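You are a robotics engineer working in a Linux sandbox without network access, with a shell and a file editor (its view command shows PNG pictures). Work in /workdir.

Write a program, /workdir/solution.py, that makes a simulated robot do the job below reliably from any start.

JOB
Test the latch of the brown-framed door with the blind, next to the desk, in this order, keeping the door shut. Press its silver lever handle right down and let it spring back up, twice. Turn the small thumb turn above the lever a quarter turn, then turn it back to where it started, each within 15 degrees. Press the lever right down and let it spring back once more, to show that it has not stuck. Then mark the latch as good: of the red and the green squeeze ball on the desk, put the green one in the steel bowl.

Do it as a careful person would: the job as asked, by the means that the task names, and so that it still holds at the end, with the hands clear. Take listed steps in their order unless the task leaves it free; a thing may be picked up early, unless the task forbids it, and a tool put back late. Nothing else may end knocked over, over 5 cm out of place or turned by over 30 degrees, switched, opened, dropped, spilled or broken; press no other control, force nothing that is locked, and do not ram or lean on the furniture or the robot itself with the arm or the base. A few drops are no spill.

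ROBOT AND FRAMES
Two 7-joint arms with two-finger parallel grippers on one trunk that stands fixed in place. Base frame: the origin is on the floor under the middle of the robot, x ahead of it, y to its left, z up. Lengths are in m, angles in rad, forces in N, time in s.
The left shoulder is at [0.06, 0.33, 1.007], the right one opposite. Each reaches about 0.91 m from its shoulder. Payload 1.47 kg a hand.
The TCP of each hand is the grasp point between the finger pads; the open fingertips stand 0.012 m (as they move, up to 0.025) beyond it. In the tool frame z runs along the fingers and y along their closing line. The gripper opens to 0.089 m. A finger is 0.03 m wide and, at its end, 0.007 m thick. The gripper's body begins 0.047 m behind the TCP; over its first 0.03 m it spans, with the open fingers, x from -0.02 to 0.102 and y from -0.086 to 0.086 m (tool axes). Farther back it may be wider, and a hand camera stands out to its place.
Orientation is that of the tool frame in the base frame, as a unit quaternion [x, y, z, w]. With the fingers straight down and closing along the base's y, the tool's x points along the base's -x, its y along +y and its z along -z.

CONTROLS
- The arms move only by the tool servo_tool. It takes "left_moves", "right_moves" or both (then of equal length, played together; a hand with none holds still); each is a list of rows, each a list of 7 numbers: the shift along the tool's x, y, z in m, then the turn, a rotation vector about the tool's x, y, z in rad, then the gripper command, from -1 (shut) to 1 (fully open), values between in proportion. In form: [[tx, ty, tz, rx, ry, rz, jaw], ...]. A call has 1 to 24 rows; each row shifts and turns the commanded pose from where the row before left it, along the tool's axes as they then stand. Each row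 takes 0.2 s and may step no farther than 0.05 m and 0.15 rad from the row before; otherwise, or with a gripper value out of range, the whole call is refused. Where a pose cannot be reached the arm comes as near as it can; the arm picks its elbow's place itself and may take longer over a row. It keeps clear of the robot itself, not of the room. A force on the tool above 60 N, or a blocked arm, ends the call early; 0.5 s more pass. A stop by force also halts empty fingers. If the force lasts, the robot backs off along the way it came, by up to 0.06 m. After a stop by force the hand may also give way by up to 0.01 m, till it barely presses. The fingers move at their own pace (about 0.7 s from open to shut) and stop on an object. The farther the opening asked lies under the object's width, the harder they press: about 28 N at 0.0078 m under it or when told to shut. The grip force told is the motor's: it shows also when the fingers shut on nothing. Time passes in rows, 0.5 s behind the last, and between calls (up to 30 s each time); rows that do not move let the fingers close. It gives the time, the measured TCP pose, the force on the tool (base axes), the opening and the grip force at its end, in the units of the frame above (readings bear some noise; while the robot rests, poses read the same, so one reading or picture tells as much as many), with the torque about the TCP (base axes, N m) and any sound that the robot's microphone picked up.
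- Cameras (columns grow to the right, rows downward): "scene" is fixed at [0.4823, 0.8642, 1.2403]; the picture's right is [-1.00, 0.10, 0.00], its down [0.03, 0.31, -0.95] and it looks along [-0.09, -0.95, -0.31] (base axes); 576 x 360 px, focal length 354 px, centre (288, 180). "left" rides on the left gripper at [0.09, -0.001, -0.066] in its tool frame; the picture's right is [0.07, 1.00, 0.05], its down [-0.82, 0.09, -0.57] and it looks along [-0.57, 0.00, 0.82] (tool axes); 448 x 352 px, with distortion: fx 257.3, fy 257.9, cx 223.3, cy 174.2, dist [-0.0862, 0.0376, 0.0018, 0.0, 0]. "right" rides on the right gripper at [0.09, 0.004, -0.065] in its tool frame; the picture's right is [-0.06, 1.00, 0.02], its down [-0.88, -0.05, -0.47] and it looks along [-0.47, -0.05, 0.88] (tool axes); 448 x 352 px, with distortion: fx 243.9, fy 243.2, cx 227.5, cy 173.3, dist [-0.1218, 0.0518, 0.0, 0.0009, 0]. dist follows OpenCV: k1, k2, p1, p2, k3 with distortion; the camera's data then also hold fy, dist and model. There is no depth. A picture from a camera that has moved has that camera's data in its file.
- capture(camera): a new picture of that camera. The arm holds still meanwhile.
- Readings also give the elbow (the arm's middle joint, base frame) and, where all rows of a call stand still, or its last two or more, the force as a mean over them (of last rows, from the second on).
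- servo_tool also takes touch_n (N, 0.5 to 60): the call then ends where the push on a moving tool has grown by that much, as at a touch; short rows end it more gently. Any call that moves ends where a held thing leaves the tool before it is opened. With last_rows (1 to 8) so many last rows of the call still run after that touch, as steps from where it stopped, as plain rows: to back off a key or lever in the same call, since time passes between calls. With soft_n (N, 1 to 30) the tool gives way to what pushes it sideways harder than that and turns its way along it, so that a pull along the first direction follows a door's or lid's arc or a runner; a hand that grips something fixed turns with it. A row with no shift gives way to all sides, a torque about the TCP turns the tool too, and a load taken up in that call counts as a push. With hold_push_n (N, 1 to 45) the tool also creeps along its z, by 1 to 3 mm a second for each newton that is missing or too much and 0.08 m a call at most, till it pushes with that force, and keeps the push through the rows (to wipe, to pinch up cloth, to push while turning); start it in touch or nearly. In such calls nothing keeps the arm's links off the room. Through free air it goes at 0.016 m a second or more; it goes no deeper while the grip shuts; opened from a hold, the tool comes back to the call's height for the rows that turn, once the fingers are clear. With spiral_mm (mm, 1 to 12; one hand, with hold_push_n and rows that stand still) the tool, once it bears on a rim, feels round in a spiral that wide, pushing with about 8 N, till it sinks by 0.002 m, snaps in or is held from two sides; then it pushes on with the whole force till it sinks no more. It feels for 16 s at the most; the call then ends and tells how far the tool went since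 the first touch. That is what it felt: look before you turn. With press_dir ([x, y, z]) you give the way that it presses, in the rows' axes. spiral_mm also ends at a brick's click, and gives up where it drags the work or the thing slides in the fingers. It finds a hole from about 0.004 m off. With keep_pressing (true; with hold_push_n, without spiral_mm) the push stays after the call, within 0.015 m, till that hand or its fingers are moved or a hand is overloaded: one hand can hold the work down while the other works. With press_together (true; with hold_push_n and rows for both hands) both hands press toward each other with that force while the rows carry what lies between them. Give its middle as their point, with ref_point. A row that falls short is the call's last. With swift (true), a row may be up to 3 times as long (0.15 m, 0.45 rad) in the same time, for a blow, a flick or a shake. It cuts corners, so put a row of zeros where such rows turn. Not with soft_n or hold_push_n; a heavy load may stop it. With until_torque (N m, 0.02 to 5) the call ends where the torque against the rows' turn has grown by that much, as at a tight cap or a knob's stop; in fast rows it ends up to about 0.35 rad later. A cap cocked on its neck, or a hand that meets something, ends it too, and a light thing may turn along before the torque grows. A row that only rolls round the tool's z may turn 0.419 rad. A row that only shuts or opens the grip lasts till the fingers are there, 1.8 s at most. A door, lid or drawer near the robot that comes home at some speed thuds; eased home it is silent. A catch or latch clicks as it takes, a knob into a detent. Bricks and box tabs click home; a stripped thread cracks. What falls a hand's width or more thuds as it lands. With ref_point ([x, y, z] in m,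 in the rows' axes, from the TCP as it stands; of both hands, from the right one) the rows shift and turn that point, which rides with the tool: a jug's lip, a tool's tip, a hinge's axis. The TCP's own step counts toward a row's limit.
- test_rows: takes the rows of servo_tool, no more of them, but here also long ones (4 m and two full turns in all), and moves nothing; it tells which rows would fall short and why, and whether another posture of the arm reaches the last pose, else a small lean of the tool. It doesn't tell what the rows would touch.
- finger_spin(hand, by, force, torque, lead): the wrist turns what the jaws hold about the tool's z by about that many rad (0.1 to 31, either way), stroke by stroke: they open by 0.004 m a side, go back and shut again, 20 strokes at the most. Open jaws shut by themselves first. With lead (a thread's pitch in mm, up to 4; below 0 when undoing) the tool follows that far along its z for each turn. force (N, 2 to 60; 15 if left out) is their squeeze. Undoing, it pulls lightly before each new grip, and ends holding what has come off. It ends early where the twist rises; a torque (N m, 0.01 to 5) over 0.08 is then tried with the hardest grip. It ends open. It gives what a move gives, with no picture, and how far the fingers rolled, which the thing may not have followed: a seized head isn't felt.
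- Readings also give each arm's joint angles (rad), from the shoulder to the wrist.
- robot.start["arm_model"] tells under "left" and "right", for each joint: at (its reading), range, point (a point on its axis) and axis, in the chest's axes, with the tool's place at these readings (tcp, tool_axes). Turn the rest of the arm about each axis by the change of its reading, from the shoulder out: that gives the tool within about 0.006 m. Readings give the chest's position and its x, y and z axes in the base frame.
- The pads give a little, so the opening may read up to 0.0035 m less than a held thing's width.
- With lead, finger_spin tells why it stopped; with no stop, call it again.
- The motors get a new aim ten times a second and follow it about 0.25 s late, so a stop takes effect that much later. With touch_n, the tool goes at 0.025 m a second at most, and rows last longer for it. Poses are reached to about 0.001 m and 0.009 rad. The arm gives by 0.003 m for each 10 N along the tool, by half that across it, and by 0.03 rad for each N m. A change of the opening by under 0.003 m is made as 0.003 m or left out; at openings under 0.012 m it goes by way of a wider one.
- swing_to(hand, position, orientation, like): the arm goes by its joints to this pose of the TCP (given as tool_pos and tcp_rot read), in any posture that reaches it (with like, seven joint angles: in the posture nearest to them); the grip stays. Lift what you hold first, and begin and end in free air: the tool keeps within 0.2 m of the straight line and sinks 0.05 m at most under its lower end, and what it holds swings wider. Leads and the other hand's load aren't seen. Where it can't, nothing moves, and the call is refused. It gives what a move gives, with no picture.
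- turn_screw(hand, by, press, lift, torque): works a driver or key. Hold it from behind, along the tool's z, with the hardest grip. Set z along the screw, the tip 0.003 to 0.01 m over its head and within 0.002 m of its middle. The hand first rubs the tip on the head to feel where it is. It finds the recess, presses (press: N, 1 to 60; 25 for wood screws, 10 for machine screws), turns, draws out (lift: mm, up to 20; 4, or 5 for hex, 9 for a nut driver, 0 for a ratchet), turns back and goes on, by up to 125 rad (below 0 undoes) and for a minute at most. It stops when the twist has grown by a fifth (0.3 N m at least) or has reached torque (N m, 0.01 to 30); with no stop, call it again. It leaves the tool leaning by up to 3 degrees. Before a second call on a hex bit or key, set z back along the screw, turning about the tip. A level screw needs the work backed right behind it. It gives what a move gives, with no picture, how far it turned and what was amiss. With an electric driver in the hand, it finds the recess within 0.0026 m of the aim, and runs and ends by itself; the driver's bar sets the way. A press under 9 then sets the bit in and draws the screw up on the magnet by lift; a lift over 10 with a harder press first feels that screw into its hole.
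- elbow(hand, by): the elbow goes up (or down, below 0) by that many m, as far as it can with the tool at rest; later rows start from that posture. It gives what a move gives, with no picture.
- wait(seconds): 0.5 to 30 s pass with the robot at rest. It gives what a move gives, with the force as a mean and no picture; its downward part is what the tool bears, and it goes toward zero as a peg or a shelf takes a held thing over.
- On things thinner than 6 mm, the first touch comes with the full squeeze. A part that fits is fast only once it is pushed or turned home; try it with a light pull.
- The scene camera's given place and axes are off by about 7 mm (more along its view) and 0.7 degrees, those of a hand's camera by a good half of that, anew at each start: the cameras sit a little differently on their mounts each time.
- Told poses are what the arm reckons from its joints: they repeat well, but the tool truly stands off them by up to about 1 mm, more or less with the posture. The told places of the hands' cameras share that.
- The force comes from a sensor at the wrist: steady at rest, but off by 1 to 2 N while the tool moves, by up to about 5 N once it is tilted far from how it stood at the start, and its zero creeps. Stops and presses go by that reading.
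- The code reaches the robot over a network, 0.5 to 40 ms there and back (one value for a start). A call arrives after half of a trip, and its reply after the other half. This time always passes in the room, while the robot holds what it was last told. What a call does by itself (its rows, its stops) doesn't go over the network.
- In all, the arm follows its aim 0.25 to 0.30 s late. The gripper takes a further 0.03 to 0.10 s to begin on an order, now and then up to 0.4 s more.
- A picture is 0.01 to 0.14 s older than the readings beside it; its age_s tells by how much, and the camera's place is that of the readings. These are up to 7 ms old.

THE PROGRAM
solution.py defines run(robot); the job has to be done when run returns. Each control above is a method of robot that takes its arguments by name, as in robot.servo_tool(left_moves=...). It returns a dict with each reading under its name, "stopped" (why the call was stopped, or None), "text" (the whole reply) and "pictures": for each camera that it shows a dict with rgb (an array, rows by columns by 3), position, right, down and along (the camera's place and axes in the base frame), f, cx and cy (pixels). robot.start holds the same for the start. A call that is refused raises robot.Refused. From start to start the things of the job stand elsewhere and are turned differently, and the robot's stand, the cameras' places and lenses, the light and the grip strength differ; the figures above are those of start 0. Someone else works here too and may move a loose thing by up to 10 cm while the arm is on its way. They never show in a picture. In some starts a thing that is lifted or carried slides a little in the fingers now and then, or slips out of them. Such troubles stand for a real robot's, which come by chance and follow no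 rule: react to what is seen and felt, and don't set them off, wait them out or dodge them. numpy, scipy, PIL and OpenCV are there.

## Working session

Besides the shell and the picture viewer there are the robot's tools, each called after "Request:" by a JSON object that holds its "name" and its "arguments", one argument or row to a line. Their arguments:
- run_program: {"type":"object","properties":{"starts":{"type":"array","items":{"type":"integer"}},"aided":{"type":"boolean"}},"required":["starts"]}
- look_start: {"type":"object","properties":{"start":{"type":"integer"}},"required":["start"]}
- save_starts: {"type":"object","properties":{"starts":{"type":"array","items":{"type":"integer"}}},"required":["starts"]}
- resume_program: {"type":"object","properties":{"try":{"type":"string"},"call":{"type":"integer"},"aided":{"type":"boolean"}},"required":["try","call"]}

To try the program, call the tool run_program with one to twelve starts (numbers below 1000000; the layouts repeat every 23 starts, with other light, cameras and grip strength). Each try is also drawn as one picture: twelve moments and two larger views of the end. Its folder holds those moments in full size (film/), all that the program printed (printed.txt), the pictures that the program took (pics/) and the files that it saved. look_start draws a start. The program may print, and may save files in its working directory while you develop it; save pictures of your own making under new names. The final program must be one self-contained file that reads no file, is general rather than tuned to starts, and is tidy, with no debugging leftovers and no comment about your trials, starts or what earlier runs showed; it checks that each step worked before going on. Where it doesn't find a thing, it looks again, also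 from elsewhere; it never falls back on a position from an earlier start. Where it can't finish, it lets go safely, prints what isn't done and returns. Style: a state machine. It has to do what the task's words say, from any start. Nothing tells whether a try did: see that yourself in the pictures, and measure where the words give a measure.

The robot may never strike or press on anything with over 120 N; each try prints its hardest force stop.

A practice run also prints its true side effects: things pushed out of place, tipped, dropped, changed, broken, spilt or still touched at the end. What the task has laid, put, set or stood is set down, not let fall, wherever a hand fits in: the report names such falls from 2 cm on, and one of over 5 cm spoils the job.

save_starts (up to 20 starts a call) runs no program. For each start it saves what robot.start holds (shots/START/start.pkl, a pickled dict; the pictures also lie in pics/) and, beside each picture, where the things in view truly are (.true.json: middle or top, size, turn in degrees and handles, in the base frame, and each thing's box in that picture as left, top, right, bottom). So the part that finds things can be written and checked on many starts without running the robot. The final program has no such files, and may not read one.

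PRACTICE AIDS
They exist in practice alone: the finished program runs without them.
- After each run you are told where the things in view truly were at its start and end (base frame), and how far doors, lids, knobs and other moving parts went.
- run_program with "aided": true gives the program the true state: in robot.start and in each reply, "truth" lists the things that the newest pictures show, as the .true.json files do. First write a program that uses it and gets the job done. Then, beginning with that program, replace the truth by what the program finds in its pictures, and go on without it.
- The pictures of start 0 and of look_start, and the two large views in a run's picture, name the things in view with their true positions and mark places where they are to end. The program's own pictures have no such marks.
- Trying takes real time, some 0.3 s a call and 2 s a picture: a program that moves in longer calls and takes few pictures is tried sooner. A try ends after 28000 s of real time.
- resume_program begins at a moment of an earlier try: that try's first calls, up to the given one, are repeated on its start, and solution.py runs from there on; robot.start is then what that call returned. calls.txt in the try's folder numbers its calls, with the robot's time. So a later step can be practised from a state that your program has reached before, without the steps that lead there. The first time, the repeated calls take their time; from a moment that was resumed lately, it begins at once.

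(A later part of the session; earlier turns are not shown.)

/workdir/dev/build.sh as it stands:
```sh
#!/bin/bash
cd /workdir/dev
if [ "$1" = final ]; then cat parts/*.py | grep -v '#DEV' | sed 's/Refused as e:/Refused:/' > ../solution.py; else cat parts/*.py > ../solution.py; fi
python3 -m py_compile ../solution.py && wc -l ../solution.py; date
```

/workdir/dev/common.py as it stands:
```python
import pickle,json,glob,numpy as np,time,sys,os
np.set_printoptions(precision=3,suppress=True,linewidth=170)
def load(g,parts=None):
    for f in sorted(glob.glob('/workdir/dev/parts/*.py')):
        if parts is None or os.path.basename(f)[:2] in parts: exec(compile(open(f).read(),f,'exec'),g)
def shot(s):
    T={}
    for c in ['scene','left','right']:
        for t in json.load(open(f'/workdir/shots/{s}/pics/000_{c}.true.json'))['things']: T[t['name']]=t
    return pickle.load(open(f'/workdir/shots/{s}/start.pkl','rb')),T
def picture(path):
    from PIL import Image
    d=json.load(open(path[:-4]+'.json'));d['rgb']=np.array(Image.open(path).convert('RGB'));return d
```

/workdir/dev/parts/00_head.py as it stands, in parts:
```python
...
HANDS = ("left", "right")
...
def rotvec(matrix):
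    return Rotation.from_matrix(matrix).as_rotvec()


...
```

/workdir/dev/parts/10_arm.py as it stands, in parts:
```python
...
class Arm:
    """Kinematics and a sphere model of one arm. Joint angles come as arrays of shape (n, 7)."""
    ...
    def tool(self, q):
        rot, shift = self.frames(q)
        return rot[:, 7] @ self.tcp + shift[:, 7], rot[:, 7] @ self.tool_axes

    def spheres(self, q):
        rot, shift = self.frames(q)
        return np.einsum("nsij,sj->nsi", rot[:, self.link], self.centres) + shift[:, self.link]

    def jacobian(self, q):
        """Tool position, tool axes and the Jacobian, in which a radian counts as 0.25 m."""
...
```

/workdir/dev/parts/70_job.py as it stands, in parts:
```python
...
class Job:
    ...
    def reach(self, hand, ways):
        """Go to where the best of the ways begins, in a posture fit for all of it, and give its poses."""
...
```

```bash
cd /workdir/dev && ./build.sh
```

```text
1488 ../solution.py
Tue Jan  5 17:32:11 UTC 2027
```

Request:
{"name": "run_program", "arguments": {
  "starts": [16,11,25,36,27,39]
}}

```text
start 16: the program ran to its end; ended at 281 s after 152 calls; force stops 0; side effects: none; picture: runs/014_start16/film.png
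truly, at the start (base frame, m): courtyard door lever middle [0.283, -0.402, 1.014], turned to -0.0 degrees (shut 0.0, open 40.0); courtyard door thumb turn middle [0.362, -0.401, 1.078], turned to -0.0 degrees (shut 0.0, open 90.0); green squeeze ball middle [0.336, 0.212, 0.771]; steel finger bath bowl middle [0.5, 0.17, 0.768], turned 34.0 degrees; courtyard door middle [0.132, -0.618, 1.103], turned to 0.0 degrees (shut 0.0, open 80.0)
truly, at the end (base frame, m): courtyard door lever middle [0.283, -0.402, 1.014], turned to -0.0 degrees (shut 0.0, open 40.0); courtyard door thumb turn middle [0.362, -0.401, 1.078], turned to -0.0 degrees (shut 0.0, open 90.0); green squeeze ball middle [0.336, 0.212, 0.771]; steel finger bath bowl middle [0.5, 0.17, 0.768], turned 34.0 degrees; courtyard door middle [0.132, -0.618, 1.103], turned to 0.0 degrees (shut 0.0, open 80.0)
truly, parts that move: courtyard door lever turns from 0 (shut) to 40 (open) degrees: -0 at the start, -0 to -0 on the way, -0 at the end; courtyard door thumb turn turns from 0 (shut) to 90 (open) degrees: -0 at the start, -0 to -0 on the way, -0 at the end; courtyard door turns from 0 (shut) to 80 (open) degrees: 0 at the start, 0 to 0 on the way, 0 at the end
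rough Thing(centre=array([ 0.3353315 , -0.40774322,  1.07813941]), size=np.float64(0.06557397403083248)) -47.0
Thumb turn at [ 0.3348 -0.4042  1.079 ]; the door faces -46.9 degrees.
The lever is seen at 1 degrees.
The thumb turn is seen at -1 degrees.
FEEL_LEVER: the left hand did not get where it was sent (it fell short)
Thumb turn at [ 0.3344 -0.403   1.0793]; the door faces -47.1 degrees.
The lever is seen at 1 degrees.
The thumb turn is seen at 0 degrees.
FEEL_LEVER: the left hand did not get where it was sent (it fell short)
MEASURE_LATCH: the left hand did not get where it was sent (it fell short)
rough Thing(centre=array([ 0.33583752, -0.41885789,  1.07431685]), size=np.float64(0.06368039446712172)) -47.25
Thumb turn at [ 0.3348 -0.4045  1.0792]; the door faces -47.1 degrees.
The lever is seen at 1 degrees.
The thumb turn is seen at 0 degrees.
FEEL_LEVER: the left hand did not get where it was sent (it fell short)
next plan
next plan
next plan
next plan
next plan
MEASURE_LATCH: the left arm has no free way to its next place
rough Thing(centre=array([ 0.3372495 , -0.43163952,  1.07236296]), size=np.float64(0.0683415750496554)) -47.25
Thumb turn at [ 0.3346 -0.4035  1.0787]; the door faces -47.1 degrees.
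The lever is seen at 1 degrees.
The thumb turn is seen at 0 degrees.
FEEL_LEVER: the left hand did not get where it was sent (it fell short)
MEASURE_LATCH: the left hand did not get where it was sent (it fell short)
rough Thing(centre=array([ 0.3362218 , -0.42239432,  1.0732962 ]), size=np.float64(0.063008613855362)) -47.25
Thumb turn at [ 0.3346 -0.4044  1.0792]; the door faces -47.1 degrees.
The lever is seen at -1 degrees.
The thumb turn is seen at 0 degrees.
FEEL_LEVER: the left hand did not get where it was sent (it fell short)
Not done: first press of the lever; second press of the lever; quarter turn of the thumb turn; turning the thumb turn back; last press of the lever; putting the green ball in the bowl.

start 11: the program ran to its end; ended at 208 s after 152 calls; force stops 0; side effects: none; picture: runs/014_start11/film.png
truly, at the start (base frame, m): courtyard door lever middle [0.411, -0.544, 1.026], turned to -0.0 degrees (shut 0.0, open 40.0); courtyard door thumb turn middle [0.49, -0.536, 1.091], turned to -0.0 degrees (shut 0.0, open 90.0); green squeeze ball middle [0.41, 0.071, 0.782]; steel finger bath bowl middle [0.605, -0.026, 0.777], turned 0.0 degrees
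truly, at the end (base frame, m): green squeeze ball middle [0.6, -0.029, 0.785]; steel finger bath bowl middle [0.605, -0.026, 0.777], turned 0.0 degrees; red squeeze ball middle [0.509, 0.181, 0.782]
truly, parts that move: courtyard door lever turns from 0 (shut) to 40 (open) degrees: -0 at the start, -0 to 40 on the way, -0 at the end; courtyard door thumb turn turns from 0 (shut) to 90 (open) degrees: -0 at the start, -0 to 89.1 on the way, -0 at the end; courtyard door turns from 0 (shut) to 80 (open) degrees: 0 at the start, 0 to 0 on the way, 0 at the end; right desk drawer slides from 0 (shut) to 311 (open) mm: 0 at the start, 0 to 0 on the way, 0 at the end
rough Thing(centre=array([ 0.46588976, -0.55578625,  1.09012427]), size=np.float64(0.06730702722639917)) -41.75
Thumb turn at [ 0.4625 -0.5426  1.0908]; the door faces -41.8 degrees.
The lever is seen at 2 degrees.
The thumb turn is seen at -1 degrees.
next plan
next plan
felt 0.0035
First press of the lever: stop felt at 41 degrees and 20 N.
The lever is seen at -1 degrees.
replan
Second press of the lever: stop felt at 41 degrees and 21 N.
The lever is seen at -1 degrees.
touch 0.0009095211473679398
Quarter turn of the thumb turn: turned by 89 degrees.
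The thumb turn is seen at -1 degrees.
Turning the thumb turn back: seen 0 degrees from where it started.
Last press of the lever: stop felt at 41 degrees and 20 N.
The lever is seen at -1 degrees.
Green ball at [0.406 0.069 0.781], bowl's rim at [ 0.599 -0.026  0.8  ].
grip 0.044 4.0
lowered 0.0012
The ball lies 4 mm from the middle of the bowl.
Done: the latch is tested and the green ball lies in the bowl.

start 25: the program ran to its end; ended at 251 s after 168 calls; force stops 0; side effects: none; picture: runs/014_start25/film.png
truly, at the start (base frame, m): courtyard door lever middle [0.377, -0.595, 1.117], turned to -0.0 degrees (shut 0.0, open 40.0); courtyard door thumb turn middle [0.466, -0.593, 1.189], turned to -0.0 degrees (shut 0.0, open 90.0); green squeeze ball middle [0.431, 0.098, 0.851]; steel finger bath bowl middle [0.808, -0.06, 0.846], turned -124.0 degrees; courtyard door middle [0.209, -0.84, 1.216], turned to 0.0 degrees (shut 0.0, open 80.0)
truly, at the end (base frame, m): courtyard door lever middle [0.377, -0.595, 1.117], turned to -0.0 degrees (shut 0.0, open 40.0); courtyard door thumb turn middle [0.466, -0.593, 1.189], turned to 0.0 degrees (shut 0.0, open 90.0); green squeeze ball middle [0.785, -0.057, 0.855]; steel finger bath bowl middle [0.8, -0.052, 0.846], turned -115.0 degrees; red squeeze ball middle [0.553, 0.213, 0.851]; right desk drawer middle [0.622, 0.247, 0.734], slid to 0.0 (shut 0.0, open 0.351)
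truly, parts that move: courtyard door lever turns from 0 (shut) to 40 (open) degrees: -0 at the start, -0 to 40 on the way, -0 at the end; courtyard door thumb turn turns from 0 (shut) to 90 (open) degrees: -0 at the start, -0 to 90 on the way, 0 at the end; courtyard door turns from 0 (shut) to 80 (open) degrees: 0 at the start, 0 to 0 on the way, -0 at the end; right desk drawer slides from 0 (shut) to 351 (open) mm: 0 at the start, 0 to 0 on the way, 0 at the end
rough Thing(centre=array([ 0.43974573, -0.6256427 ,  1.18594669]), size=np.float64(0.07812250233705897)) -46.5
Thumb turn at [ 0.4382 -0.6073  1.1878]; the door faces -46.8 degrees.
The lever is seen at -1 degrees.
The thumb turn is seen at 0 degrees.
felt -0.0048
First press of the lever: stop felt at 41 degrees and 13 N.
The lever is seen at -20 degrees.
felt -0.0001
Second press of the lever: stop felt at 41 degrees and 13 N.
The lever is seen at -20 degrees.
felt -0.0001
touch 0.0005642673188979376
Quarter turn of the thumb turn: turned by 90 degrees.
The thumb turn is seen at 0 degrees.
Turning the thumb turn back: seen 0 degrees from where it started.
Last press of the lever: stop felt at 41 degrees and 7 N.
The lever is seen at -20 degrees.
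felt 0.0003
Green ball at [0.433 0.097 0.857], bowl's rim at [ 0.807 -0.058  0.879].
grip 0.0504 4.2
lowered 0.0073
The ball lies 1 mm from the middle of the bowl.
Done: the latch is tested and the green ball lies in the bowl.

start 36: the program ran to its end; ended at 259 s after 160 calls; force stops 0; side effects: none; picture: runs/014_start36/film.png
truly, at the start (base frame, m): courtyard door lever middle [0.31, -0.482, 1.196], turned to -0.0 degrees (shut 0.0, open 40.0); courtyard door thumb turn middle [0.401, -0.479, 1.272], turned to -0.0 degrees (shut 0.0, open 90.0); green squeeze ball middle [0.359, 0.227, 0.909]; steel finger bath bowl middle [0.466, 0.107, 0.909], turned 122.0 degrees; red squeeze ball middle [0.483, 0.345, 0.909]
truly, at the end (base frame, m): courtyard door lever middle [0.31, -0.482, 1.196], turned to -0.0 degrees (shut 0.0, open 40.0); courtyard door thumb turn middle [0.401, -0.479, 1.272], turned to 0.0 degrees (shut 0.0, open 90.0); green squeeze ball middle [0.467, 0.107, 0.914]; steel finger bath bowl middle [0.466, 0.107, 0.909], turned 122.0 degrees; courtyard door middle [0.14, -0.734, 1.301], turned to -0.0 degrees (shut 0.0, open 80.0)
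truly, parts that move: courtyard door lever turns from 0 (shut) to 40 (open) degrees: -0 at the start, -0 to 40 on the way, -0 at the end; courtyard door thumb turn turns from 0 (shut) to 90 (open) degrees: -0 at the start, -0 to 90 on the way, 0 at the end; courtyard door turns from 0 (shut) to 80 (open) degrees: 0 at the start, 0 to 0.3 on the way, -0 at the end; right desk drawer slides from 0 (shut) to 359 (open) mm: -0 at the start, -0 to -0 on the way, -0 at the end
rough Thing(centre=array([ 0.36155088, -0.46641994,  1.27817337]), size=np.float64(0.07923122100374295)) -46.0
Thumb turn at [ 0.3643 -0.4852  1.2709]; the door faces -46.1 degrees.
The lever is seen at 0 degrees.
The thumb turn is seen at 0 degrees.
felt 0.0037
First press of the lever: stop felt at 41 degrees and 38 N.
The lever is seen at -13 degrees.
felt 0.0001
   STOP stopped in row 1 (left hand): the arm was blocked (hand on something outside); the commanded pose is now the measured one
Second press of the lever: stop felt at 37 degrees and 26 N.
PRESS_LEVER: the left hand did not get where it was sent (it fell short)
Thumb turn at [ 0.3651 -0.4846  1.2713]; the door faces -46.1 degrees.
The lever is seen at 1 degrees.
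The thumb turn is seen at 0 degrees.
felt 0.0046
touch 0.0020235926986242815
Quarter turn of the thumb turn: turned by 90 degrees.
The thumb turn is seen at 0 degrees.
Turning the thumb turn back: seen 0 degrees from where it started.
Last press of the lever: stop felt at 41 degrees and 32 N.
The lever is seen at -19 degrees.
felt 0.001
Green ball at [0.356 0.228 0.911], bowl's rim at [0.463 0.108 0.942].
grip 0.0533 3.3
lowered 0.0044
The ball lies 12 mm from the middle of the bowl.
Done: the latch is tested and the green ball lies in the bowl.

start 27: the program ran to its end; ended at 188 s after 121 calls; force stops 0; side effects: none; picture: runs/014_start27/film.png
truly, at the start (base frame, m): courtyard door lever middle [0.265, -0.444, 1.147], turned to -0.0 degrees (shut 0.0, open 40.0); courtyard door thumb turn middle [0.355, -0.45, 1.221], turned to -0.0 degrees (shut 0.0, open 90.0); green squeeze ball middle [0.381, 0.251, 0.872]; steel finger bath bowl middle [0.687, 0.014, 0.869], turned 52.0 degrees; red squeeze ball middle [0.514, 0.356, 0.872]; courtyard door middle [0.073, -0.676, 1.249], turned to 0.0 degrees (shut 0.0, open 80.0)
truly, at the end (base frame, m): courtyard door lever middle [0.265, -0.444, 1.147], turned to -0.0 degrees (shut 0.0, open 40.0); courtyard door thumb turn middle [0.355, -0.45, 1.221], turned to -0.0 degrees (shut 0.0, open 90.0); green squeeze ball middle [0.7, 0.001, 0.877]; steel finger bath bowl middle [0.687, 0.014, 0.869], turned 52.0 degrees; red squeeze ball middle [0.514, 0.356, 0.872]; courtyard door middle [0.073, -0.676, 1.249], turned to 0.0 degrees (shut 0.0, open 80.0)
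truly, parts that move: courtyard door lever turns from 0 (shut) to 40 (open) degrees: -0 at the start, -0 to 40 on the way, -0 at the end; courtyard door thumb turn turns from 0 (shut) to 90 (open) degrees: -0 at the start, -0 to 90 on the way, -0 at the end; courtyard door turns from 0 (shut) to 80 (open) degrees: 0 at the start, 0 to 0 on the way, 0 at the end; right desk drawer slides from 0 (shut) to 356 (open) mm: -0 at the start, -0 to -0 on the way, -0 at the end
rough Thing(centre=array([ 0.33045429, -0.44406237,  1.22293856]), size=np.float64(0.07790564363272916)) -51.5
Thumb turn at [ 0.3242 -0.4561  1.2202]; the door faces -52.0 degrees.
The lever is seen at 0 degrees.
The thumb turn is seen at 0 degrees.
felt -0.0006
First press of the lever: stop felt at 41 degrees and 26 N.
The lever is seen at -3 degrees.
Second press of the lever: stop felt at 41 degrees and 31 N.
The lever is seen at -2 degrees.
touch 0.001010368355346559
Quarter turn of the thumb turn: turned by 90 degrees.
The thumb turn is seen at 0 degrees.
Turning the thumb turn back: seen 0 degrees from where it started.
Last press of the lever: stop felt at 41 degrees and 25 N.
The lever is seen at -2 degrees.
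Green ball at [0.384 0.25  0.861], bowl's rim at [0.697 0.009 0.885].
grip 0.0524 3.7
lowered 0.0024
The ball lies 27 mm from the middle of the bowl.
Done: the latch is tested and the green ball lies in the bowl.

start 39: the program ran to its end; ended at 140 s after 70 calls; force stops 0; side effects: none; picture: runs/014_start39/film.png
truly, at the start (base frame, m): courtyard door lever middle [0.283, -0.402, 1.014], turned to -0.0 degrees (shut 0.0, open 40.0); courtyard door thumb turn middle [0.362, -0.401, 1.078], turned to -0.0 degrees (shut 0.0, open 90.0); green squeeze ball middle [0.336, 0.212, 0.771]; steel finger bath bowl middle [0.5, 0.17, 0.768], turned 34.0 degrees; courtyard door middle [0.132, -0.618, 1.103], turned to 0.0 degrees (shut 0.0, open 80.0)
truly, at the end (base frame, m): courtyard door lever middle [0.283, -0.402, 1.014], turned to -0.0 degrees (shut 0.0, open 40.0); courtyard door thumb turn middle [0.362, -0.401, 1.078], turned to -0.0 degrees (shut 0.0, open 90.0); green squeeze ball middle [0.336, 0.212, 0.771]; steel finger bath bowl middle [0.5, 0.17, 0.768], turned 34.0 degrees; courtyard door middle [0.132, -0.618, 1.103], turned to 0.0 degrees (shut 0.0, open 80.0)
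truly, parts that move: courtyard door lever turns from 0 (shut) to 40 (open) degrees: -0 at the start, -0 to -0 on the way, -0 at the end; courtyard door thumb turn turns from 0 (shut) to 90 (open) degrees: -0 at the start, -0 to -0 on the way, -0 at the end; courtyard door turns from 0 (shut) to 80 (open) degrees: 0 at the start, 0 to 0 on the way, 0 at the end
rough Thing(centre=array([ 0.33847211, -0.40715732,  1.07688696]), size=np.float64(0.06536333140955107)) -47.5
Thumb turn at [ 0.3351 -0.4081  1.0782]; the door faces -47.3 degrees.
The lever is seen at 1 degrees.
The thumb turn is seen at -1 degrees.
FEEL_LEVER: the left hand did not get where it was sent (it fell short)
Thumb turn at [ 0.3355 -0.4083  1.0784]; the door faces -47.3 degrees.
The lever is seen at 0 degrees.
The thumb turn is seen at -1 degrees.
FEEL_LEVER: the left hand did not get where it was sent (it fell short)
Thumb turn at [ 0.3354 -0.4084  1.0784]; the door faces -47.3 degrees.
The lever is seen at 0 degrees.
The thumb turn is seen at -1 degrees.
FEEL_LEVER: the left hand did not get where it was sent (it fell short)
Thumb turn at [ 0.3356 -0.4076  1.0792]; the door faces -47.3 degrees.
The lever is seen at 0 degrees.
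The thumb turn is seen at -1 degrees.
FEEL_LEVER: the left hand did not get where it was sent (it fell short)
Thumb turn at [ 0.3356 -0.4087  1.0782]; the door faces -47.3 degrees.
The lever is seen at 0 degrees.
The thumb turn is seen at -1 degrees.
FEEL_LEVER: the left hand did not get where it was sent (it fell short)
Not done: first press of the lever; second press of the lever; quarter turn of the thumb turn; turning the thumb turn back; last press of the lever; putting the green ball in the bowl.
```

```bash
cd /workdir/dev && cat > show.py <<'EOF'
from common import *
load(globals())
d=sys.argv[1];a,b=int(sys.argv[2]),int(sys.argv[3])
log=pickle.load(open(d+'/log.pkl','rb'));c=0
for n,k,o in log[1:]:
    if n=='note':
        if a<=c<b and k['what'] in('state','press'): print('  --',k['what'],k['a'] if k['what']=='state' else (np.array(k['a'])*[1e3,1e3,1e3,57.3,1,1e3]).round(1))
        continue
    c+=1
    if not a<=c<=b: continue
    if n=='capture': print(c,n,k);continue
    h=k.get('hand') or ([h for h in HANDS if h+'_moves' in k]+['left'])[0]
    if 'refused' in o: print(c,n,'REFUSED',o['refused']);continue
    extra=[l for l in o['text'].split('\n') if not l.startswith(('left_','right_','t:','chest'))]
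    print(c,n,h,len(k.get(h+'_moves',[])),'t',o['t'],np.array(o[h+'_tool_pos']),'F',np.array(o[h+'_contact_force']),'q',np.array(o[h+'_joint angles']).round(2),' | '.join(extra)[:260])
EOF
python3 show.py ../runs/014_start39 12 30; python3 ana.py 1 ../runs/014_start39 | head -20
```

```text
12 swing_to left 0 t 25.9 [0.4   0.038 1.194] F [ 0.3 -1.6  0.7] q [ 2.05 -0.5  -0.73  1.87  2.16 -1.02 -0.07] 
13 swing_to left 0 t 27.2 [0.447 0.013 1.262] F [ 0.7 -1.5  0. ] q [ 1.9  -0.28 -0.61  1.96  1.62 -0.97 -0.  ] 
14 servo_tool left 6 t 29.0 [ 0.427 -0.078  1.306] F [ 1.  -3.   0.6] q [ 1.83 -0.08 -0.56  2.05  1.07 -0.96  0.06] left joints allow a turn about the tool's z of: [3.142, -2.967]
15 servo_tool left 6 t 30.9 [ 0.365 -0.202  1.249] F [ 0.8 -4.   0.4] q [ 1.76  0.14 -0.54  2.13  0.53 -0.91  0.11] left joints allow a turn about the tool's z of: [5.061, -2.967]
16 servo_tool left 12 t 34.1 [ 0.287 -0.283  1.08 ] F [ 0.5 -4.6  0.9] q [ 1.73  0.38 -0.57  2.22 -0.   -0.87  0.2 ] left joints allow a turn about the tool's z of: [3.665, -5.585]
17 servo_tool left 4 t 35.5 [ 0.287 -0.283  1.081] F [ 0.5 -4.5  0.9] q [ 1.73  0.37 -0.57  2.22 -0.   -0.87  0.2 ] left joints allow a turn about the tool's z of: [3.665, -5.585]
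18 servo_tool left 1 t 36.2 [ 0.287 -0.283  1.081] F [ 0.4 -4.6  0.8] q [ 1.73  0.37 -0.57  2.22 -0.   -0.87  0.2 ] left joints allow a turn about the tool's z of: [3.665, -5.585]
19 capture {'camera': 'left'}
20 servo_tool left 3 t 37.4 [ 0.243 -0.324  1.081] F [ 0.5 -4.4  0.9] q [ 1.84  0.44 -0.55  2.11  0.18 -0.8   0.12] left joints allow a turn about the tool's z of: [2.793, -5.585]
21 capture {'camera': 'left'}
22 servo_tool left 14 t 41.0 [ 0.288 -0.282  1.07 ] F [ 0.4 -4.6  0.6] q [ 2.09  0.58 -1.07  2.21 -0.14 -0.9  -0.98] left joints allow a turn about the tool's z of: [1.92, -6.283]
23 capture {'camera': 'left'}
24 servo_tool left 10 t 43.6 [ 0.316 -0.256  1.081] F [ 0.5 -4.9  0.8] q [ 1.75  0.36 -0.72  2.26 -0.17 -0.91 -0.06] left joints allow a turn about the tool's z of: [3.316, -3.491]
25 capture {'camera': 'left'}
  -- state ['FEEL_LEVER', 'left']
26 servo_tool left 10 t 48.1 [ 0.24  -0.358  1.025] F [ 0.6 -5.1  0.9] q [ 1.72  0.72 -0.47  1.95  0.12 -1.    0.19] left hand out of reach, approached as far as the arm can: row 10 (row 10: the arm would meet the other arm; short by 0.016 m and 0.052 rad) | left joints allow a turn about the tool's z of: [1.047, -4.014]
  -- state ['MEASURE_LATCH', 'left']
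27 servo_tool left 4 t 57.2 [ 0.283 -0.283  1.082] F [ 0.5 -4.5  0.7] q [ 1.73  0.36 -0.55  2.22  0.02 -0.85  0.18] left joints allow a turn about the tool's z of: [3.665, -5.585]
28 servo_tool left 4 t 58.6 [ 0.283 -0.283  1.082] F [ 0.4 -4.5  0.7] q [ 1.73  0.36 -0.55  2.22  0.02 -0.85  0.18] left joints allow a turn about the tool's z of: [3.665, -5.585]
29 servo_tool left 1 t 59.4 [ 0.284 -0.284  1.082] F [ 0.6 -4.6  0.7] q [ 1.73  0.36 -0.55  2.22  0.02 -0.85  0.18] left joints allow a turn about the tool's z of: [3.665, -5.585]
30 capture {'camera': 'left'}
0.0 ['FIND_DOOR', 'left']
  reach left 1.96 [ 0.72 -0.57 -0.36  1.97  0.81  1.2  -2.52] ease 1.00 z [ 0.1  -0.89 -0.44] x [-0.95 -0.22  0.22] swings 0
  reach left 1.75 [ 2.21 -0.74 -0.81  1.79  2.64 -1.09 -0.09] ease 1.00 z [ 0.1  -0.7  -0.71] x [-0.06  0.71 -0.7 ] swings 5
12.3 ['MEASURE_LATCH', 'left']
12.3 [{'left': [np.float64(1.721045421997704), np.float64(1.3873029484152168), np.float64(1.6374296451748984)], 'right': [np.float64(1.1253505280415401), np.float64(0.04161038580203358), -inf]}]
  reach left 1.12 [ 1.65  0.36 -0.48  2.22  0.   -0.86  0.16] ease 1.00 z [ 0.38 -0.92 -0.1 ] x [ 0.04 -0.09  1.  ] swings 4
43.6 ['FEEL_LEVER', 'left']
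48.1 ['MEASURE_LATCH', 'left']
48.1 [{'left': [np.float64(2.0670281485247965), np.float64(1.4763007082908755), np.float64(1.7659992903539996)], 'right': [np.float64(1.042489926110243), np.float64(0.46495395145591445), np.float64(0.7301471676925807)]}]
  reach left 1.47 [ 1.72  0.36 -0.54  2.22  0.01 -0.86  0.18] ease 1.00 z [ 0.38 -0.92 -0.1 ] x [ 0.04 -0.09  1.  ] swings 0
66.6 ['FEEL_LEVER', 'left']
70.9 ['MEASURE_LATCH', 'left']
70.9 [{'left': [np.float64(2.0493639878401324), np.float64(1.4699058197379207), np.float64(1.7713954966749954)], 'right': [np.float64(1.0492725450524623), np.float64(0.23123137180278908), np.float64(0.6183154267561726)]}]
  reach left 1.45 [ 1.74  0.37 -0.57  2.22  0.01 -0.86  0.19] ease 0.98 z [ 0.38 -0.92 -0.1 ] x [ 0.04 -0.09  1.  ] swings 0
89.8 ['FEEL_LEVER', 'left']
94.1 ['MEASURE_LATCH', 'left']
94.1 [{'left': [np.float64(2.054115127470298), np.float64(1.4753748598227054), np.float64(1.7716395740728796)], 'right': [np.float64(1.0473754889618914), np.float64(0.3792614895316393), -inf]}]
  reach left 1.45 [ 1.73  0.36 -0.56  2.22  0.01 -0.86  0.19] ease 0.98 z [ 0.38 -0.92 -0.1 ] x [ 0.04 -0.09  1.  ] swings 0
112.5 ['FEEL_LEVER', 'left']
116.8 ['MEASURE_LATCH', 'left']
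```

View /workdir/runs/014_start39/film.png

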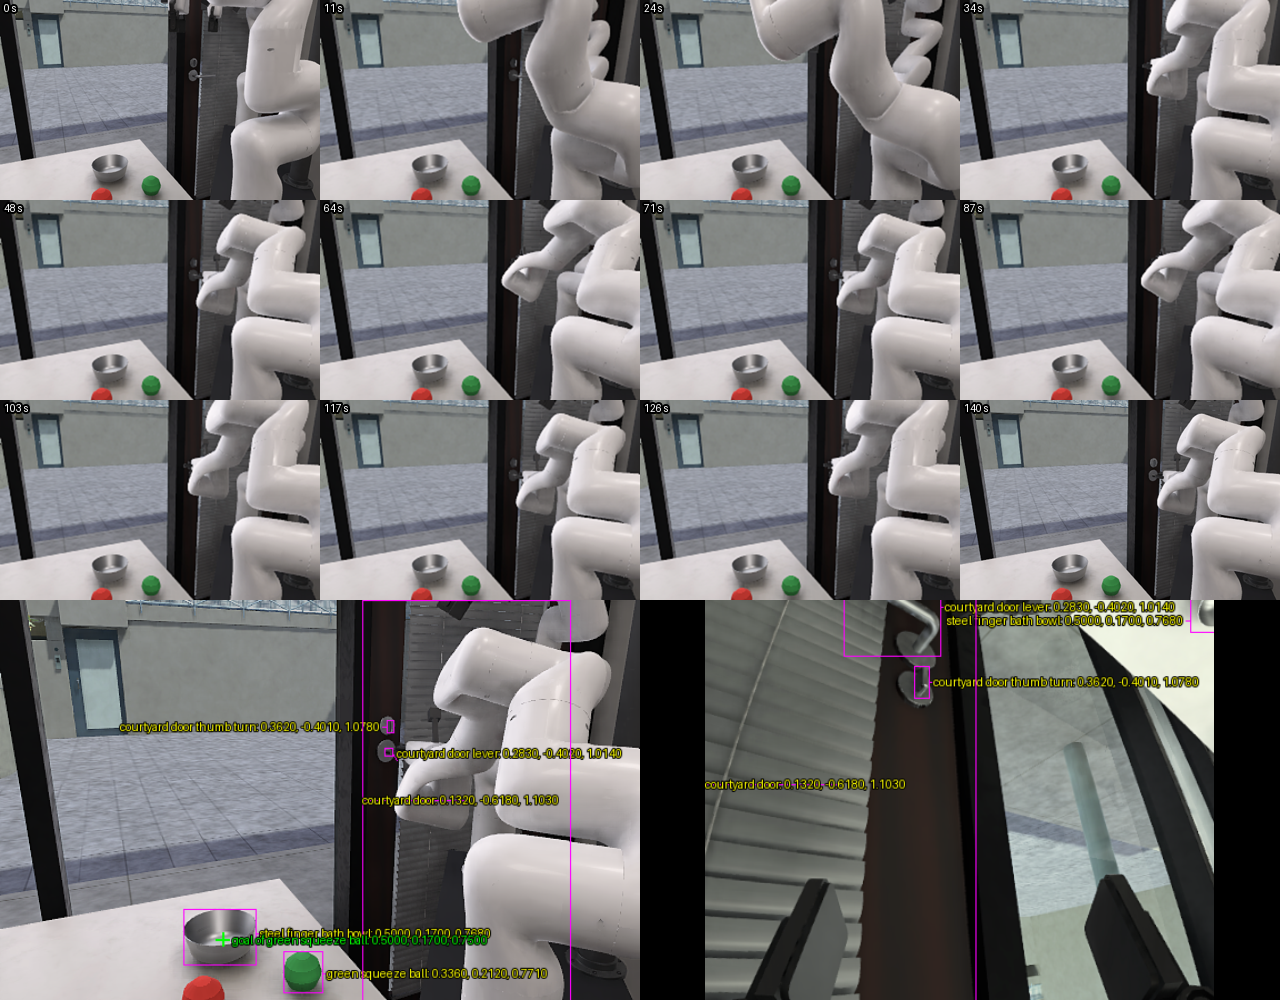

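```bash
cd /workdir/dev && cat > t21.py <<'EOF'
from common import *
load(globals())
import re
for d in sorted(glob.glob('../runs/*/log.pkl')):
    log=pickle.load(open(d,'rb'))
    if not isinstance(log,list) or not isinstance(log[0],tuple) or log[0][0]!='start': continue
    st=log[0][2];arms={h:Arm(h,st) for h in HANDS};c=0;least=(9,)
    for n,k,o in log[1:]:
        if n=='note': continue
        c+=1
        if 'left_joint angles' not in o: continue
        L,R=(arms[h].spheres(np.array([o[h+'_joint angles']]))[0] for h in HANDS)
        D=np.linalg.norm(L[:,None]-R,axis=-1)-arms['left'].radii[:,None]-arms['right'].radii
        i,j=np.unravel_index(D.argmin(),D.shape)
        p,Rm=(a[0] for a in arms['left'].tool(np.array([o['left_joint angles']])))
        info=(round(D.min(),3),int(arms['left'].link[i]),int(arms['right'].link[j]),((L[i]-p)@Rm).round(3),o['left_opening'])
        m=re.search(r'out of reach.*',o['text'])
        if m: print(d[8:20],c,*info,m.group(0)[47:190])
        elif info[0]<least[0]: least=info
    if least[0]<0.045: print(d[8:20],'least ok',*least)
EOF
python3 t21.py; grep -n "servo" ../runs/014_start36/calls.txt | sed -n 1,3p; python3 show.py ../runs/014_start36 34 74 | cut -c1-250 | sed 's/[a-z]* joints allow.*//'
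```

```text
012_start16/ least ok 0.036 7 7 [ 0.    -0.066 -0.065] 0.0887
012_start19/ least ok 0.043 7 5 [-0.    -0.046  0.   ] 0.089
014_start16/ 30 0.03 7 1 [-0.     0.066 -0.065] 0.0887  row 7 (row 7: the arm would meet the other arm; short by 0.006 m and 0.017 rad)
014_start16/ 41 0.031 7 1 [-0.     0.066 -0.065] 0.0887  row 6 (row 6: the arm would meet the other arm; short by 0.018 m and 0.035 rad)
014_start16/ 50 0.015 7 0 [ 0.     0.066 -0.065] 0.0887  row 4 (row 4: the arm would meet the other arm; short by 0.004 m and 0.105 rad)
014_start16/ 78 0.032 7 0 [-0.     0.066 -0.065] 0.0887  row 6 (row 6: the arm would meet the other arm; short by 0.018 m and 0.052 rad)
014_start16/ 113 0.031 7 1 [ 0.     0.066 -0.065] 0.0887  row 5 (row 5: the arm would meet the other arm; short by 0.016 m and 0.052 rad)
014_start16/ 123 0.015 7 0 [-0.     0.066 -0.065] 0.0887  row 3 (row 3: the arm would meet the other arm; short by 0.003 m and 0.087 rad)
014_start16/ 152 0.03 7 1 [-0.     0.066 -0.065] 0.0887  row 8 (row 8: the arm would meet the other arm; short by 0.016 m and 0.052 rad)
014_start16/ least ok 0.022 6 1 [-0.036  0.067 -0.247] 0.0887
014_start27/ least ok 0.032 6 0 [-0.     0.    -0.192] 0.0
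014_start39/ 26 0.03 7 0 [ 0.     0.066 -0.065] 0.0888  row 10 (row 10: the arm would meet the other arm; short by 0.016 m and 0.052 rad)
014_start39/ 37 0.029 7 0 [-0.     0.066 -0.065] 0.0888  row 9 (row 9: the arm would meet the other arm; short by 0.016 m and 0.052 rad)
014_start39/ 48 0.03 7 0 [-0.     0.066 -0.065] 0.0888  row 9 (row 9: the arm would meet the other arm; short by 0.016 m and 0.052 rad)
014_start39/ 59 0.031 7 0 [ 0.     0.066 -0.065] 0.0888  row 9 (row 9: the arm would meet the other arm; short by 0.016 m and 0.052 rad)
014_start39/ 70 0.029 7 0 [-0.     0.066 -0.065] 0.0888  row 9 (row 9: the arm would meet the other arm; short by 0.003 m and 0.017 rad)
1:1 3.5 s servo_tool
4:4 6.9 s servo_tool
5:5 8.6 s servo_tool
34 servo_tool left 8 t 61.2 [ 0.249 -0.518  1.191] F [-2.2 -2.3 14. ] q [ 1.03  1.04  0.96  0.78 -2.37  0.62  1.58] 
  -- press [ 98.9  -7.1 -18.8  16.   14.8  13.5]
35 servo_tool left 2 t 62.2 [ 0.25  -0.517  1.185] F [-2.9 -2.5 15.9] q [ 1.02  1.03  0.96  0.81 -2.39  0.63  1.61] 
  -- press [ 97.4  -7.2 -25.6  19.9  16.8  15.7]
36 servo_tool left 2 t 63.1 [ 0.251 -0.516  1.178] F [-3.1 -3.6 17.7] q [ 1.01  1.03  0.95  0.84 -2.4   0.63  1.65] 
  -- press [ 95.5  -7.2 -31.9  23.7  18.7  18.5]
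37 servo_tool left 2 t 64.1 [ 0.253 -0.514  1.171] F [-4.1 -2.9 19.8] q [ 0.99  1.02  0.94  0.88 -2.43  0.64  1.69] 
  -- press [ 93.1  -7.2 -38.8  27.8  20.8  21. ]
38 servo_tool left 2 t 65.1 [ 0.255 -0.512  1.165] F [-5.2 -5.  23.1] q [ 0.98  1.01  0.93  0.91 -2.45  0.64  1.72] 
  -- press [ 90.1  -7.3 -45.7  32.1  24.6  23.5]
39 servo_tool left 1 t 65.8 [ 0.256 -0.511  1.161] F [-5.7 -5.  23.7] q [ 0.97  1.    0.93  0.92 -2.46  0.64  1.74] 
  -- press [ 88.7  -7.4 -48.8  34.   25.3  24.8]
40 servo_tool left 1 t 66.6 [ 0.257 -0.51   1.159] F [-6.1 -6.  24.8] q [ 0.96  1.    0.93  0.94 -2.47  0.64  1.76] 
  -- press [ 87.3  -7.3 -51.5  35.7  26.7  26.5]
41 servo_tool left 1 t 67.4 [ 0.259 -0.508  1.156] F [-6.  -7.2 26. ] q [ 0.95  0.99  0.92  0.96 -2.48  0.64  1.78] 
  -- press [ 85.2  -7.4 -54.5  37.8  28.1  27.9]
42 servo_tool left 1 t 68.1 [ 0.26  -0.507  1.153] F [-6.9 -6.4 27.9] q [ 0.94  0.99  0.92  0.97 -2.49  0.65  1.8 ] 
  -- press [ 83.4  -7.6 -57.7  39.8  29.9  29.2]
43 servo_tool left 1 t 68.9 [ 0.261 -0.506  1.15 ] F [-8.1 -8.1 29.2] q [ 0.94  0.99  0.92  0.98 -2.5   0.65  1.81] 
  -- press [ 82.1  -7.3 -60.   41.3  31.8  31.2]
44 servo_tool left 1 t 69.6 [ 0.261 -0.506  1.15 ] F [ -9.5 -12.8  33.8] q [ 0.93  0.98  0.92  0.99 -2.52  0.65  1.83] 
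  -- press [ 81.9  -8.2 -60.   41.4  37.9  35.8]
45 servo_tool left 8 t 72.0 [ 0.234 -0.501  1.264] F [ 0.2  0.3 -0.4] q [ 1.06  0.95  0.97  0.74 -2.15  0.64  1.37] 
46 capture {'camera': 'left'}
  -- state ['FEEL_LEVER', 'left']
47 servo_tool left 3 t 74.9 [ 0.209 -0.493  1.241] F [ 0.6  0.5 -0.4] q [ 0.98  0.86  0.95  0.97 -2.22  0.64  1.56] 
48 servo_tool left 4 t 76.3 [ 0.243 -0.456  1.195] F [ 0.2  0.2 -0.5] q [ 0.81  0.72  0.91  1.28 -2.34  0.68  1.84] 
49 servo_tool left 4 t 77.7 [ 0.243 -0.456  1.195] F [ 0.3  0.2 -0.3] q [ 0.82  0.72  0.91  1.28 -2.33  0.68  1.83] 
50 servo_tool left 20 t 80.4 [ 0.254 -0.475  1.196] F [-1.   1.  -0.4] q [ 0.87  0.8   0.9   1.14 -2.33  0.65  1.76] 
51 servo_tool left 7 t 82.4 [ 0.234 -0.501  1.263] F [ 0.5  0.5 -0.8] q [ 1.08  0.95  0.94  0.73 -2.13  0.64  1.37] 
52 capture {'camera': 'left'}
  -- state ['PRESS_LEVER', 'left']
53 swing_to left 0 t 86.0 [ 0.194 -0.485  1.335] F [ 0.5  0.3 -0.4] q [ 1.14  0.82  0.63  0.69 -1.68  0.31  1.18] 
54 swing_to left 0 t 87.3 [ 0.181 -0.501  1.286] F [ 0.6  0.2 -0.1] q [ 1.23  0.84  0.26  0.74 -1.23  0.02  0.85] 
55 swing_to left 0 t 88.5 [ 0.183 -0.512  1.258] F [ 0.3  0.2 -0.1] q [ 1.37  0.85 -0.04  0.8  -0.72 -0.06  0.6 ] 
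56 swing_to left 0 t 89.8 [ 0.201 -0.511  1.258] F [ 0.3  0.4 -0.3] q [ 1.5   0.86 -0.31  0.85 -0.34 -0.11  0.48] 
57 swing_to left 0 t 90.9 [ 0.238 -0.499  1.264] F [ 0.5  0.2 -0.4] q [ 1.61  0.87 -0.56  0.9   0.02 -0.12  0.4 ] 
58 servo_tool left 4 t 92.3 [ 0.238 -0.499  1.264] F [ 0.6  0.5 -0.5] q [ 1.61  0.87 -0.56  0.9   0.02 -0.12  0.4 ] 
59 servo_tool left 2 t 93.3 [ 0.246 -0.523  1.238] F [ 0.4  0.5 -0.1] q [ 1.52  1.06 -0.55  0.62  0.04 -0.04  0.43] 
60 servo_tool left 8 t 95.4 [ 0.247 -0.519  1.194] F [-0.1 -1.6 12.9] q [ 1.6   1.04 -0.64  0.86  0.09 -0.24  0.46] 
  -- press [100.8  -8.4 -16.3  14.3  13.2  16.3]
61 servo_tool left 2 t 96.4 [ 0.248 -0.518  1.187] F [-0.5 -0.3 14.9] q [ 1.61  1.04 -0.65  0.88  0.09 -0.26  0.46] 
  -- press [ 99.3  -8.4 -23.3  18.3  15.   19.1]
62 servo_tool left 2 t 97.4 [ 0.249 -0.516  1.18 ] F [-1.5  0.2 17. ] q [ 1.62  1.04 -0.65  0.91  0.1  -0.29  0.46] 
  -- press [ 97.4  -8.6 -30.5  22.5  17.2  21.7]
63 servo_tool left 2 t 98.3 [ 0.25  -0.514  1.173] F [-2.2 -1.3 18.4] q [ 1.62  1.04 -0.65  0.94  0.1  -0.32  0.46] 
  -- press [ 95.3  -8.9 -37.7  26.7  18.8  24.3]
64 servo_tool left 2 t 99.3 [ 0.252 -0.513  1.167] F [-2.5 -2.4 21.8] q [ 1.62  1.04 -0.65  0.96  0.1  -0.35  0.46] 
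  -- press [ 92.9  -8.9 -43.7  30.3  22.3  27.8]
65 servo_tool left 1 t 100.0 [ 0.254 -0.512  1.163] F [-3.1 -2.9 23. ] q [ 1.62  1.04 -0.65  0.97  0.1  -0.36  0.46] 
  -- press [ 91.   -8.6 -47.6  32.7  23.6  28.4]
66 servo_tool left 1 t 100.8 [ 0.254 -0.511  1.16 ] F [-4.  -3.8 23.8] q [ 1.62  1.04 -0.65  0.98  0.09 -0.38  0.46] 
  -- press [ 89.9  -8.9 -50.3  34.3  24.7  30.5]
67 servo_tool left 1 t 101.6 [ 0.256 -0.509  1.156] F [-4.3 -4.5 25.1] q [ 1.62  1.04 -0.65  1.    0.1  -0.39  0.45] 
  -- press [ 88.1  -8.9 -54.3  36.7  26.1  31. ]
68 servo_tool left 1 t 102.8 [ 0.246 -0.51   1.172] F [-7.5 -4.5 14.9] q [ 1.62  1.03 -0.64  0.98  0.1  -0.4   0.45] 
  -- press [ 95.2 -15.6 -38.4  27.   17.7  54.1]
69 servo_tool left 6 t 104.7 [ 0.248 -0.5    1.246] F [ 0.7  0.2 -0.8] q [ 1.61  0.88 -0.57  0.93  0.03 -0.12  0.39] 
70 servo_tool left 2 t 105.8 [ 0.237 -0.489  1.246] F [ 0.3  0.5 -0.5] q [ 1.69  0.81 -0.63  1.07  0.04 -0.17  0.4 ] 
  -- state ['MEASURE_LATCH', 'left']
71 swing_to left 0 t 112.7 [ 0.194 -0.492  1.245] F [ 0.6  0.2 -0.5] q [ 1.65  0.72 -0.45  1.04 -0.32  0.06  0.61] stops so far: 1
72 swing_to left 0 t 113.9 [ 0.17  -0.475  1.275] F [ 0.5  0.5 -0.5] q [ 1.58  0.61 -0.23  1.01 -0.71  0.28  0.8 ] stops so far: 1
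73 swing_to left 0 t 115.2 [ 0.237 -0.436  1.249] F [ 0.2  0.2 -0.8] q [ 1.37  0.49  0.03  1.17 -1.18  0.46  1.21] stops so far: 1
74 swing_to left 0 t 116.5 [ 0.274 -0.391  1.274] F [ 0.4  0.9 -0.4] q [ 1.14  0.37  0.32  1.32 -1.66  0.64  1.61] stops so far: 1
```

```bash
cd /workdir/dev && grep -h "blocked" ../runs/*/printed.txt | sort | uniq -c; grep -l blocked ../runs/*/printed.txt; for d in ../runs/0{08,09,10,11,12,14}_*; do echo -n "${d:8} "; grep -h "ress of the lever:" $d/printed.txt 2>/dev/null | sed 's/.*at //; s/degrees and//; s/N\.//' | tr '\n' '|'; echo; done
cat > t22.py <<'EOF'
from common import *
load(globals())
rows=[]
for d in sorted(glob.glob('../runs/01[124]_*/log.pkl')):
    log=pickle.load(open(d,'rb'));st=log[0][2];arms={h:Arm(h,st) for h in HANDS}
    aim={h:(np.array(st[h+'_tool_pos']),Rotation.from_quat(st[h+'_tcp_rot']).as_matrix()) for h in HANDS};prev=st;state='';c=0;F0=None
    for i,(n,k,o) in enumerate(log[1:],1):
        if n=='note':
            continue
        c+=1
        if n=='swing_to' and 't' in o: aim[k['hand']]=(np.array(k['position']),Rotation.from_quat(k['orientation']).as_matrix())
        if n=='servo_tool':
            h=[h for h in HANDS if h+'_moves' in k][0];p,R=aim[h]
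            for r in k[h+'_moves']: p=p+R@r[:3];R=R@Rotation.from_rotvec(r[3:6]).as_matrix()
            pm,Rm=np.array(o[h+'_tool_pos']),Rotation.from_quat(o[h+'_tcp_rot']).as_matrix()
            aim[h]=(pm,Rm) if o['stopped'] else (p,R)
            if i+1<len(log) and log[i+1][0]=='note' and log[i+1][1]['what']=='press':
                if not(log[i-1][0]=='note' and log[i-1][1]['what']=='press'): F0=np.r_[prev[h+'_contact_force'],prev[h+'_wrist_torque']]
                q=np.array([o[h+'_joint angles']]);J=arms[h].jacobian(q)[2][0].copy();J[3:]*=4
                W=np.r_[o[h+'_contact_force'],o[h+'_wrist_torque']]-F0
                rows.append((d[8:20],c,h,bool(o['stopped']),J,W,np.r_[pm-p,rotvec(Rm@R.T)],q[0]))
        if 't' in o: prev=o
ok=[r for r in rows if not r[3]]
S=np.array([1,1,1,.25,.25,.25])
A=np.vstack([(r[4]*(r[4].T@r[5]))*S[:,None] for r in ok]);b=np.concatenate([r[6]*S for r in ok])
c=optimize.nnls(A,b)[0];print('compliance',c*1000,'rms',np.std(A@c-b))
last={}
for i,r in enumerate(rows):
    if r[3] or i+1==len(rows) or rows[i+1][1]!=r[1]+1 or rows[i+1][3]:
        print(*r[:4],'F %.0f lag %.0f rot %.3f'%(np.linalg.norm(r[5][:3]),1e3*np.linalg.norm(r[6][:3]),np.linalg.norm(r[6][3:])),'dq',c*(r[4].T@r[5]))
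EOF
python3 t22.py
```

```text
      1    STOP stopped in row 1 (left hand): the arm was blocked (hand on something outside); the commanded pose is now the measured one
../runs/014_start36/printed.txt
008_start1 -4 degrees.|-3 degrees.|-3 degrees.|
008_start2 -2 degrees.|-2 degrees.|-3 degrees.|
008_start3 -7 degrees.|-7 degrees.|-6 degrees.|
008_start4 -7 degrees.|-6 degrees.|-5 degrees.|
008_start5 -3 degrees.|-3 degrees.|-3 degrees.|
008_start6 -1 degrees.|-1 degrees.|-1 degrees.|
008_start7 -3 degrees.|-2 degrees.|-2 degrees.|
008_start8 -2 degrees.|-1 degrees.|-1 degrees.|
009_start10 -2 degrees.|-1 degrees.|-2 degrees.|
009_start11 -7 degrees.|-7 degrees.|-5 degrees.|
009_start12 3 degrees.|7 degrees.|-1 degrees.|
009_start13 -2 degrees.|-2 degrees.|-3 degrees.|
009_start14 -2 degrees.|1 degrees.|-3 degrees.|
009_start15 -8 degrees.|-12 degrees.|-10 degrees.|
009_start16 
009_start17 -2 degrees.|-2 degrees.|-1 degrees.|
009_start18 -4 degrees.|-3 degrees.|-5 degrees.|
009_start19 0 degrees.|1 degrees.|0 degrees.|
009_start9 -4 degrees.|-4 degrees.|-11 degrees.|
010_start14 
011_start14 
012_start1 41  30 |41  32 |41  30 |
012_start11 41  19 |41  17 |41  13 |
012_start16 
012_start19 42  14 |42  9 |42  9 |
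014_start11 41  20 |41  21 |41  20 |
014_start16 
014_start25 41  13 |41  13 |41  7 |
014_start27 41  26 |41  31 |41  25 |
014_start36 41  38 |37  26 |41  32 |
014_start39 
compliance [ 0.935  1.087  1.222  1.379  1.863  1.433 35.625] rms 0.0007897128614878502
012_start1/l 50 left False F 30 lag 31 rot 0.045 dq [ 0.007 -0.022 -0.007 -0.018 -0.002 -0.011 -0.006]
012_start1/l 65 left False F 32 lag 35 rot 0.050 dq [ 0.008 -0.025 -0.009 -0.02  -0.002 -0.011 -0.005]
012_start1/l 98 left False F 30 lag 31 rot 0.039 dq [ 0.007 -0.022 -0.007 -0.018 -0.002 -0.011 -0.005]
012_start11/ 56 right False F 19 lag 12 rot 0.019 dq [-0.002  0.005 -0.005  0.01  -0.    -0.005  0.004]
012_start11/ 73 right False F 17 lag 11 rot 0.018 dq [-0.002  0.005 -0.005  0.01  -0.    -0.005  0.003]
012_start11/ 112 right False F 18 lag 7 rot 0.012 dq [-0.002 -0.003 -0.005 -0.001  0.005 -0.005  0.003]
012_start19/ 54 right False F 14 lag 5 rot 0.006 dq [-0.    -0.001 -0.006  0.001 -0.     0.004  0.001]
012_start19/ 73 right False F 9 lag 3 rot 0.002 dq [ 0.    -0.001 -0.004 -0.    -0.     0.003  0.002]
012_start19/ 117 right False F 14 lag 6 rot 0.006 dq [-0.    -0.001 -0.006  0.001 -0.     0.004  0.001]
014_start11/ 57 right False F 20 lag 9 rot 0.017 dq [-0.001  0.002 -0.008  0.003  0.006 -0.005  0.003]
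014_start11/ 84 right False F 21 lag 9 rot 0.014 dq [-0.001  0.001 -0.008  0.002  0.006 -0.006  0.004]
014_start11/ 119 right False F 20 lag 7 rot 0.015 dq [-0.002 -0.003 -0.006 -0.001  0.006 -0.006  0.004]
014_start25/ 52 right False F 13 lag 5 rot 0.011 dq [-0.002 -0.005 -0.002 -0.003  0.001 -0.004  0.001]
014_start25/ 80 right False F 13 lag 4 rot 0.007 dq [-0.002 -0.005 -0.002 -0.003  0.001 -0.004  0.   ]
014_start25/ 121 right False F 13 lag 5 rot 0.008 dq [-0.002 -0.005 -0.003 -0.003  0.001 -0.004  0.001]
014_start27/ 42 left False F 26 lag 26 rot 0.030 dq [ 0.006 -0.018  0.016 -0.011 -0.006  0.001 -0.005]
014_start27/ 58 left False F 31 lag 32 rot 0.036 dq [ 0.007 -0.021  0.018 -0.014 -0.007  0.002 -0.005]
014_start27/ 87 left False F 28 lag 28 rot 0.032 dq [ 0.007 -0.019  0.017 -0.013 -0.006  0.002 -0.005]
014_start36/ 44 left False F 38 lag 36 rot 0.039 dq [ 0.01  -0.029  0.017 -0.015 -0.006 -0.002 -0.005]
014_start36/ 67 left False F 26 lag 31 rot 0.045 dq [ 0.005 -0.022 -0.004 -0.02   0.001 -0.009 -0.006]
014_start36/ 68 left True F 18 lag 54 rot 0.080 dq [ 0.007 -0.013 -0.    -0.015 -0.    -0.006  0.003]
014_start36/ 117 left False F 38 lag 37 rot 0.047 dq [ 0.008 -0.028 -0.012 -0.02   0.006  0.006 -0.008]
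```

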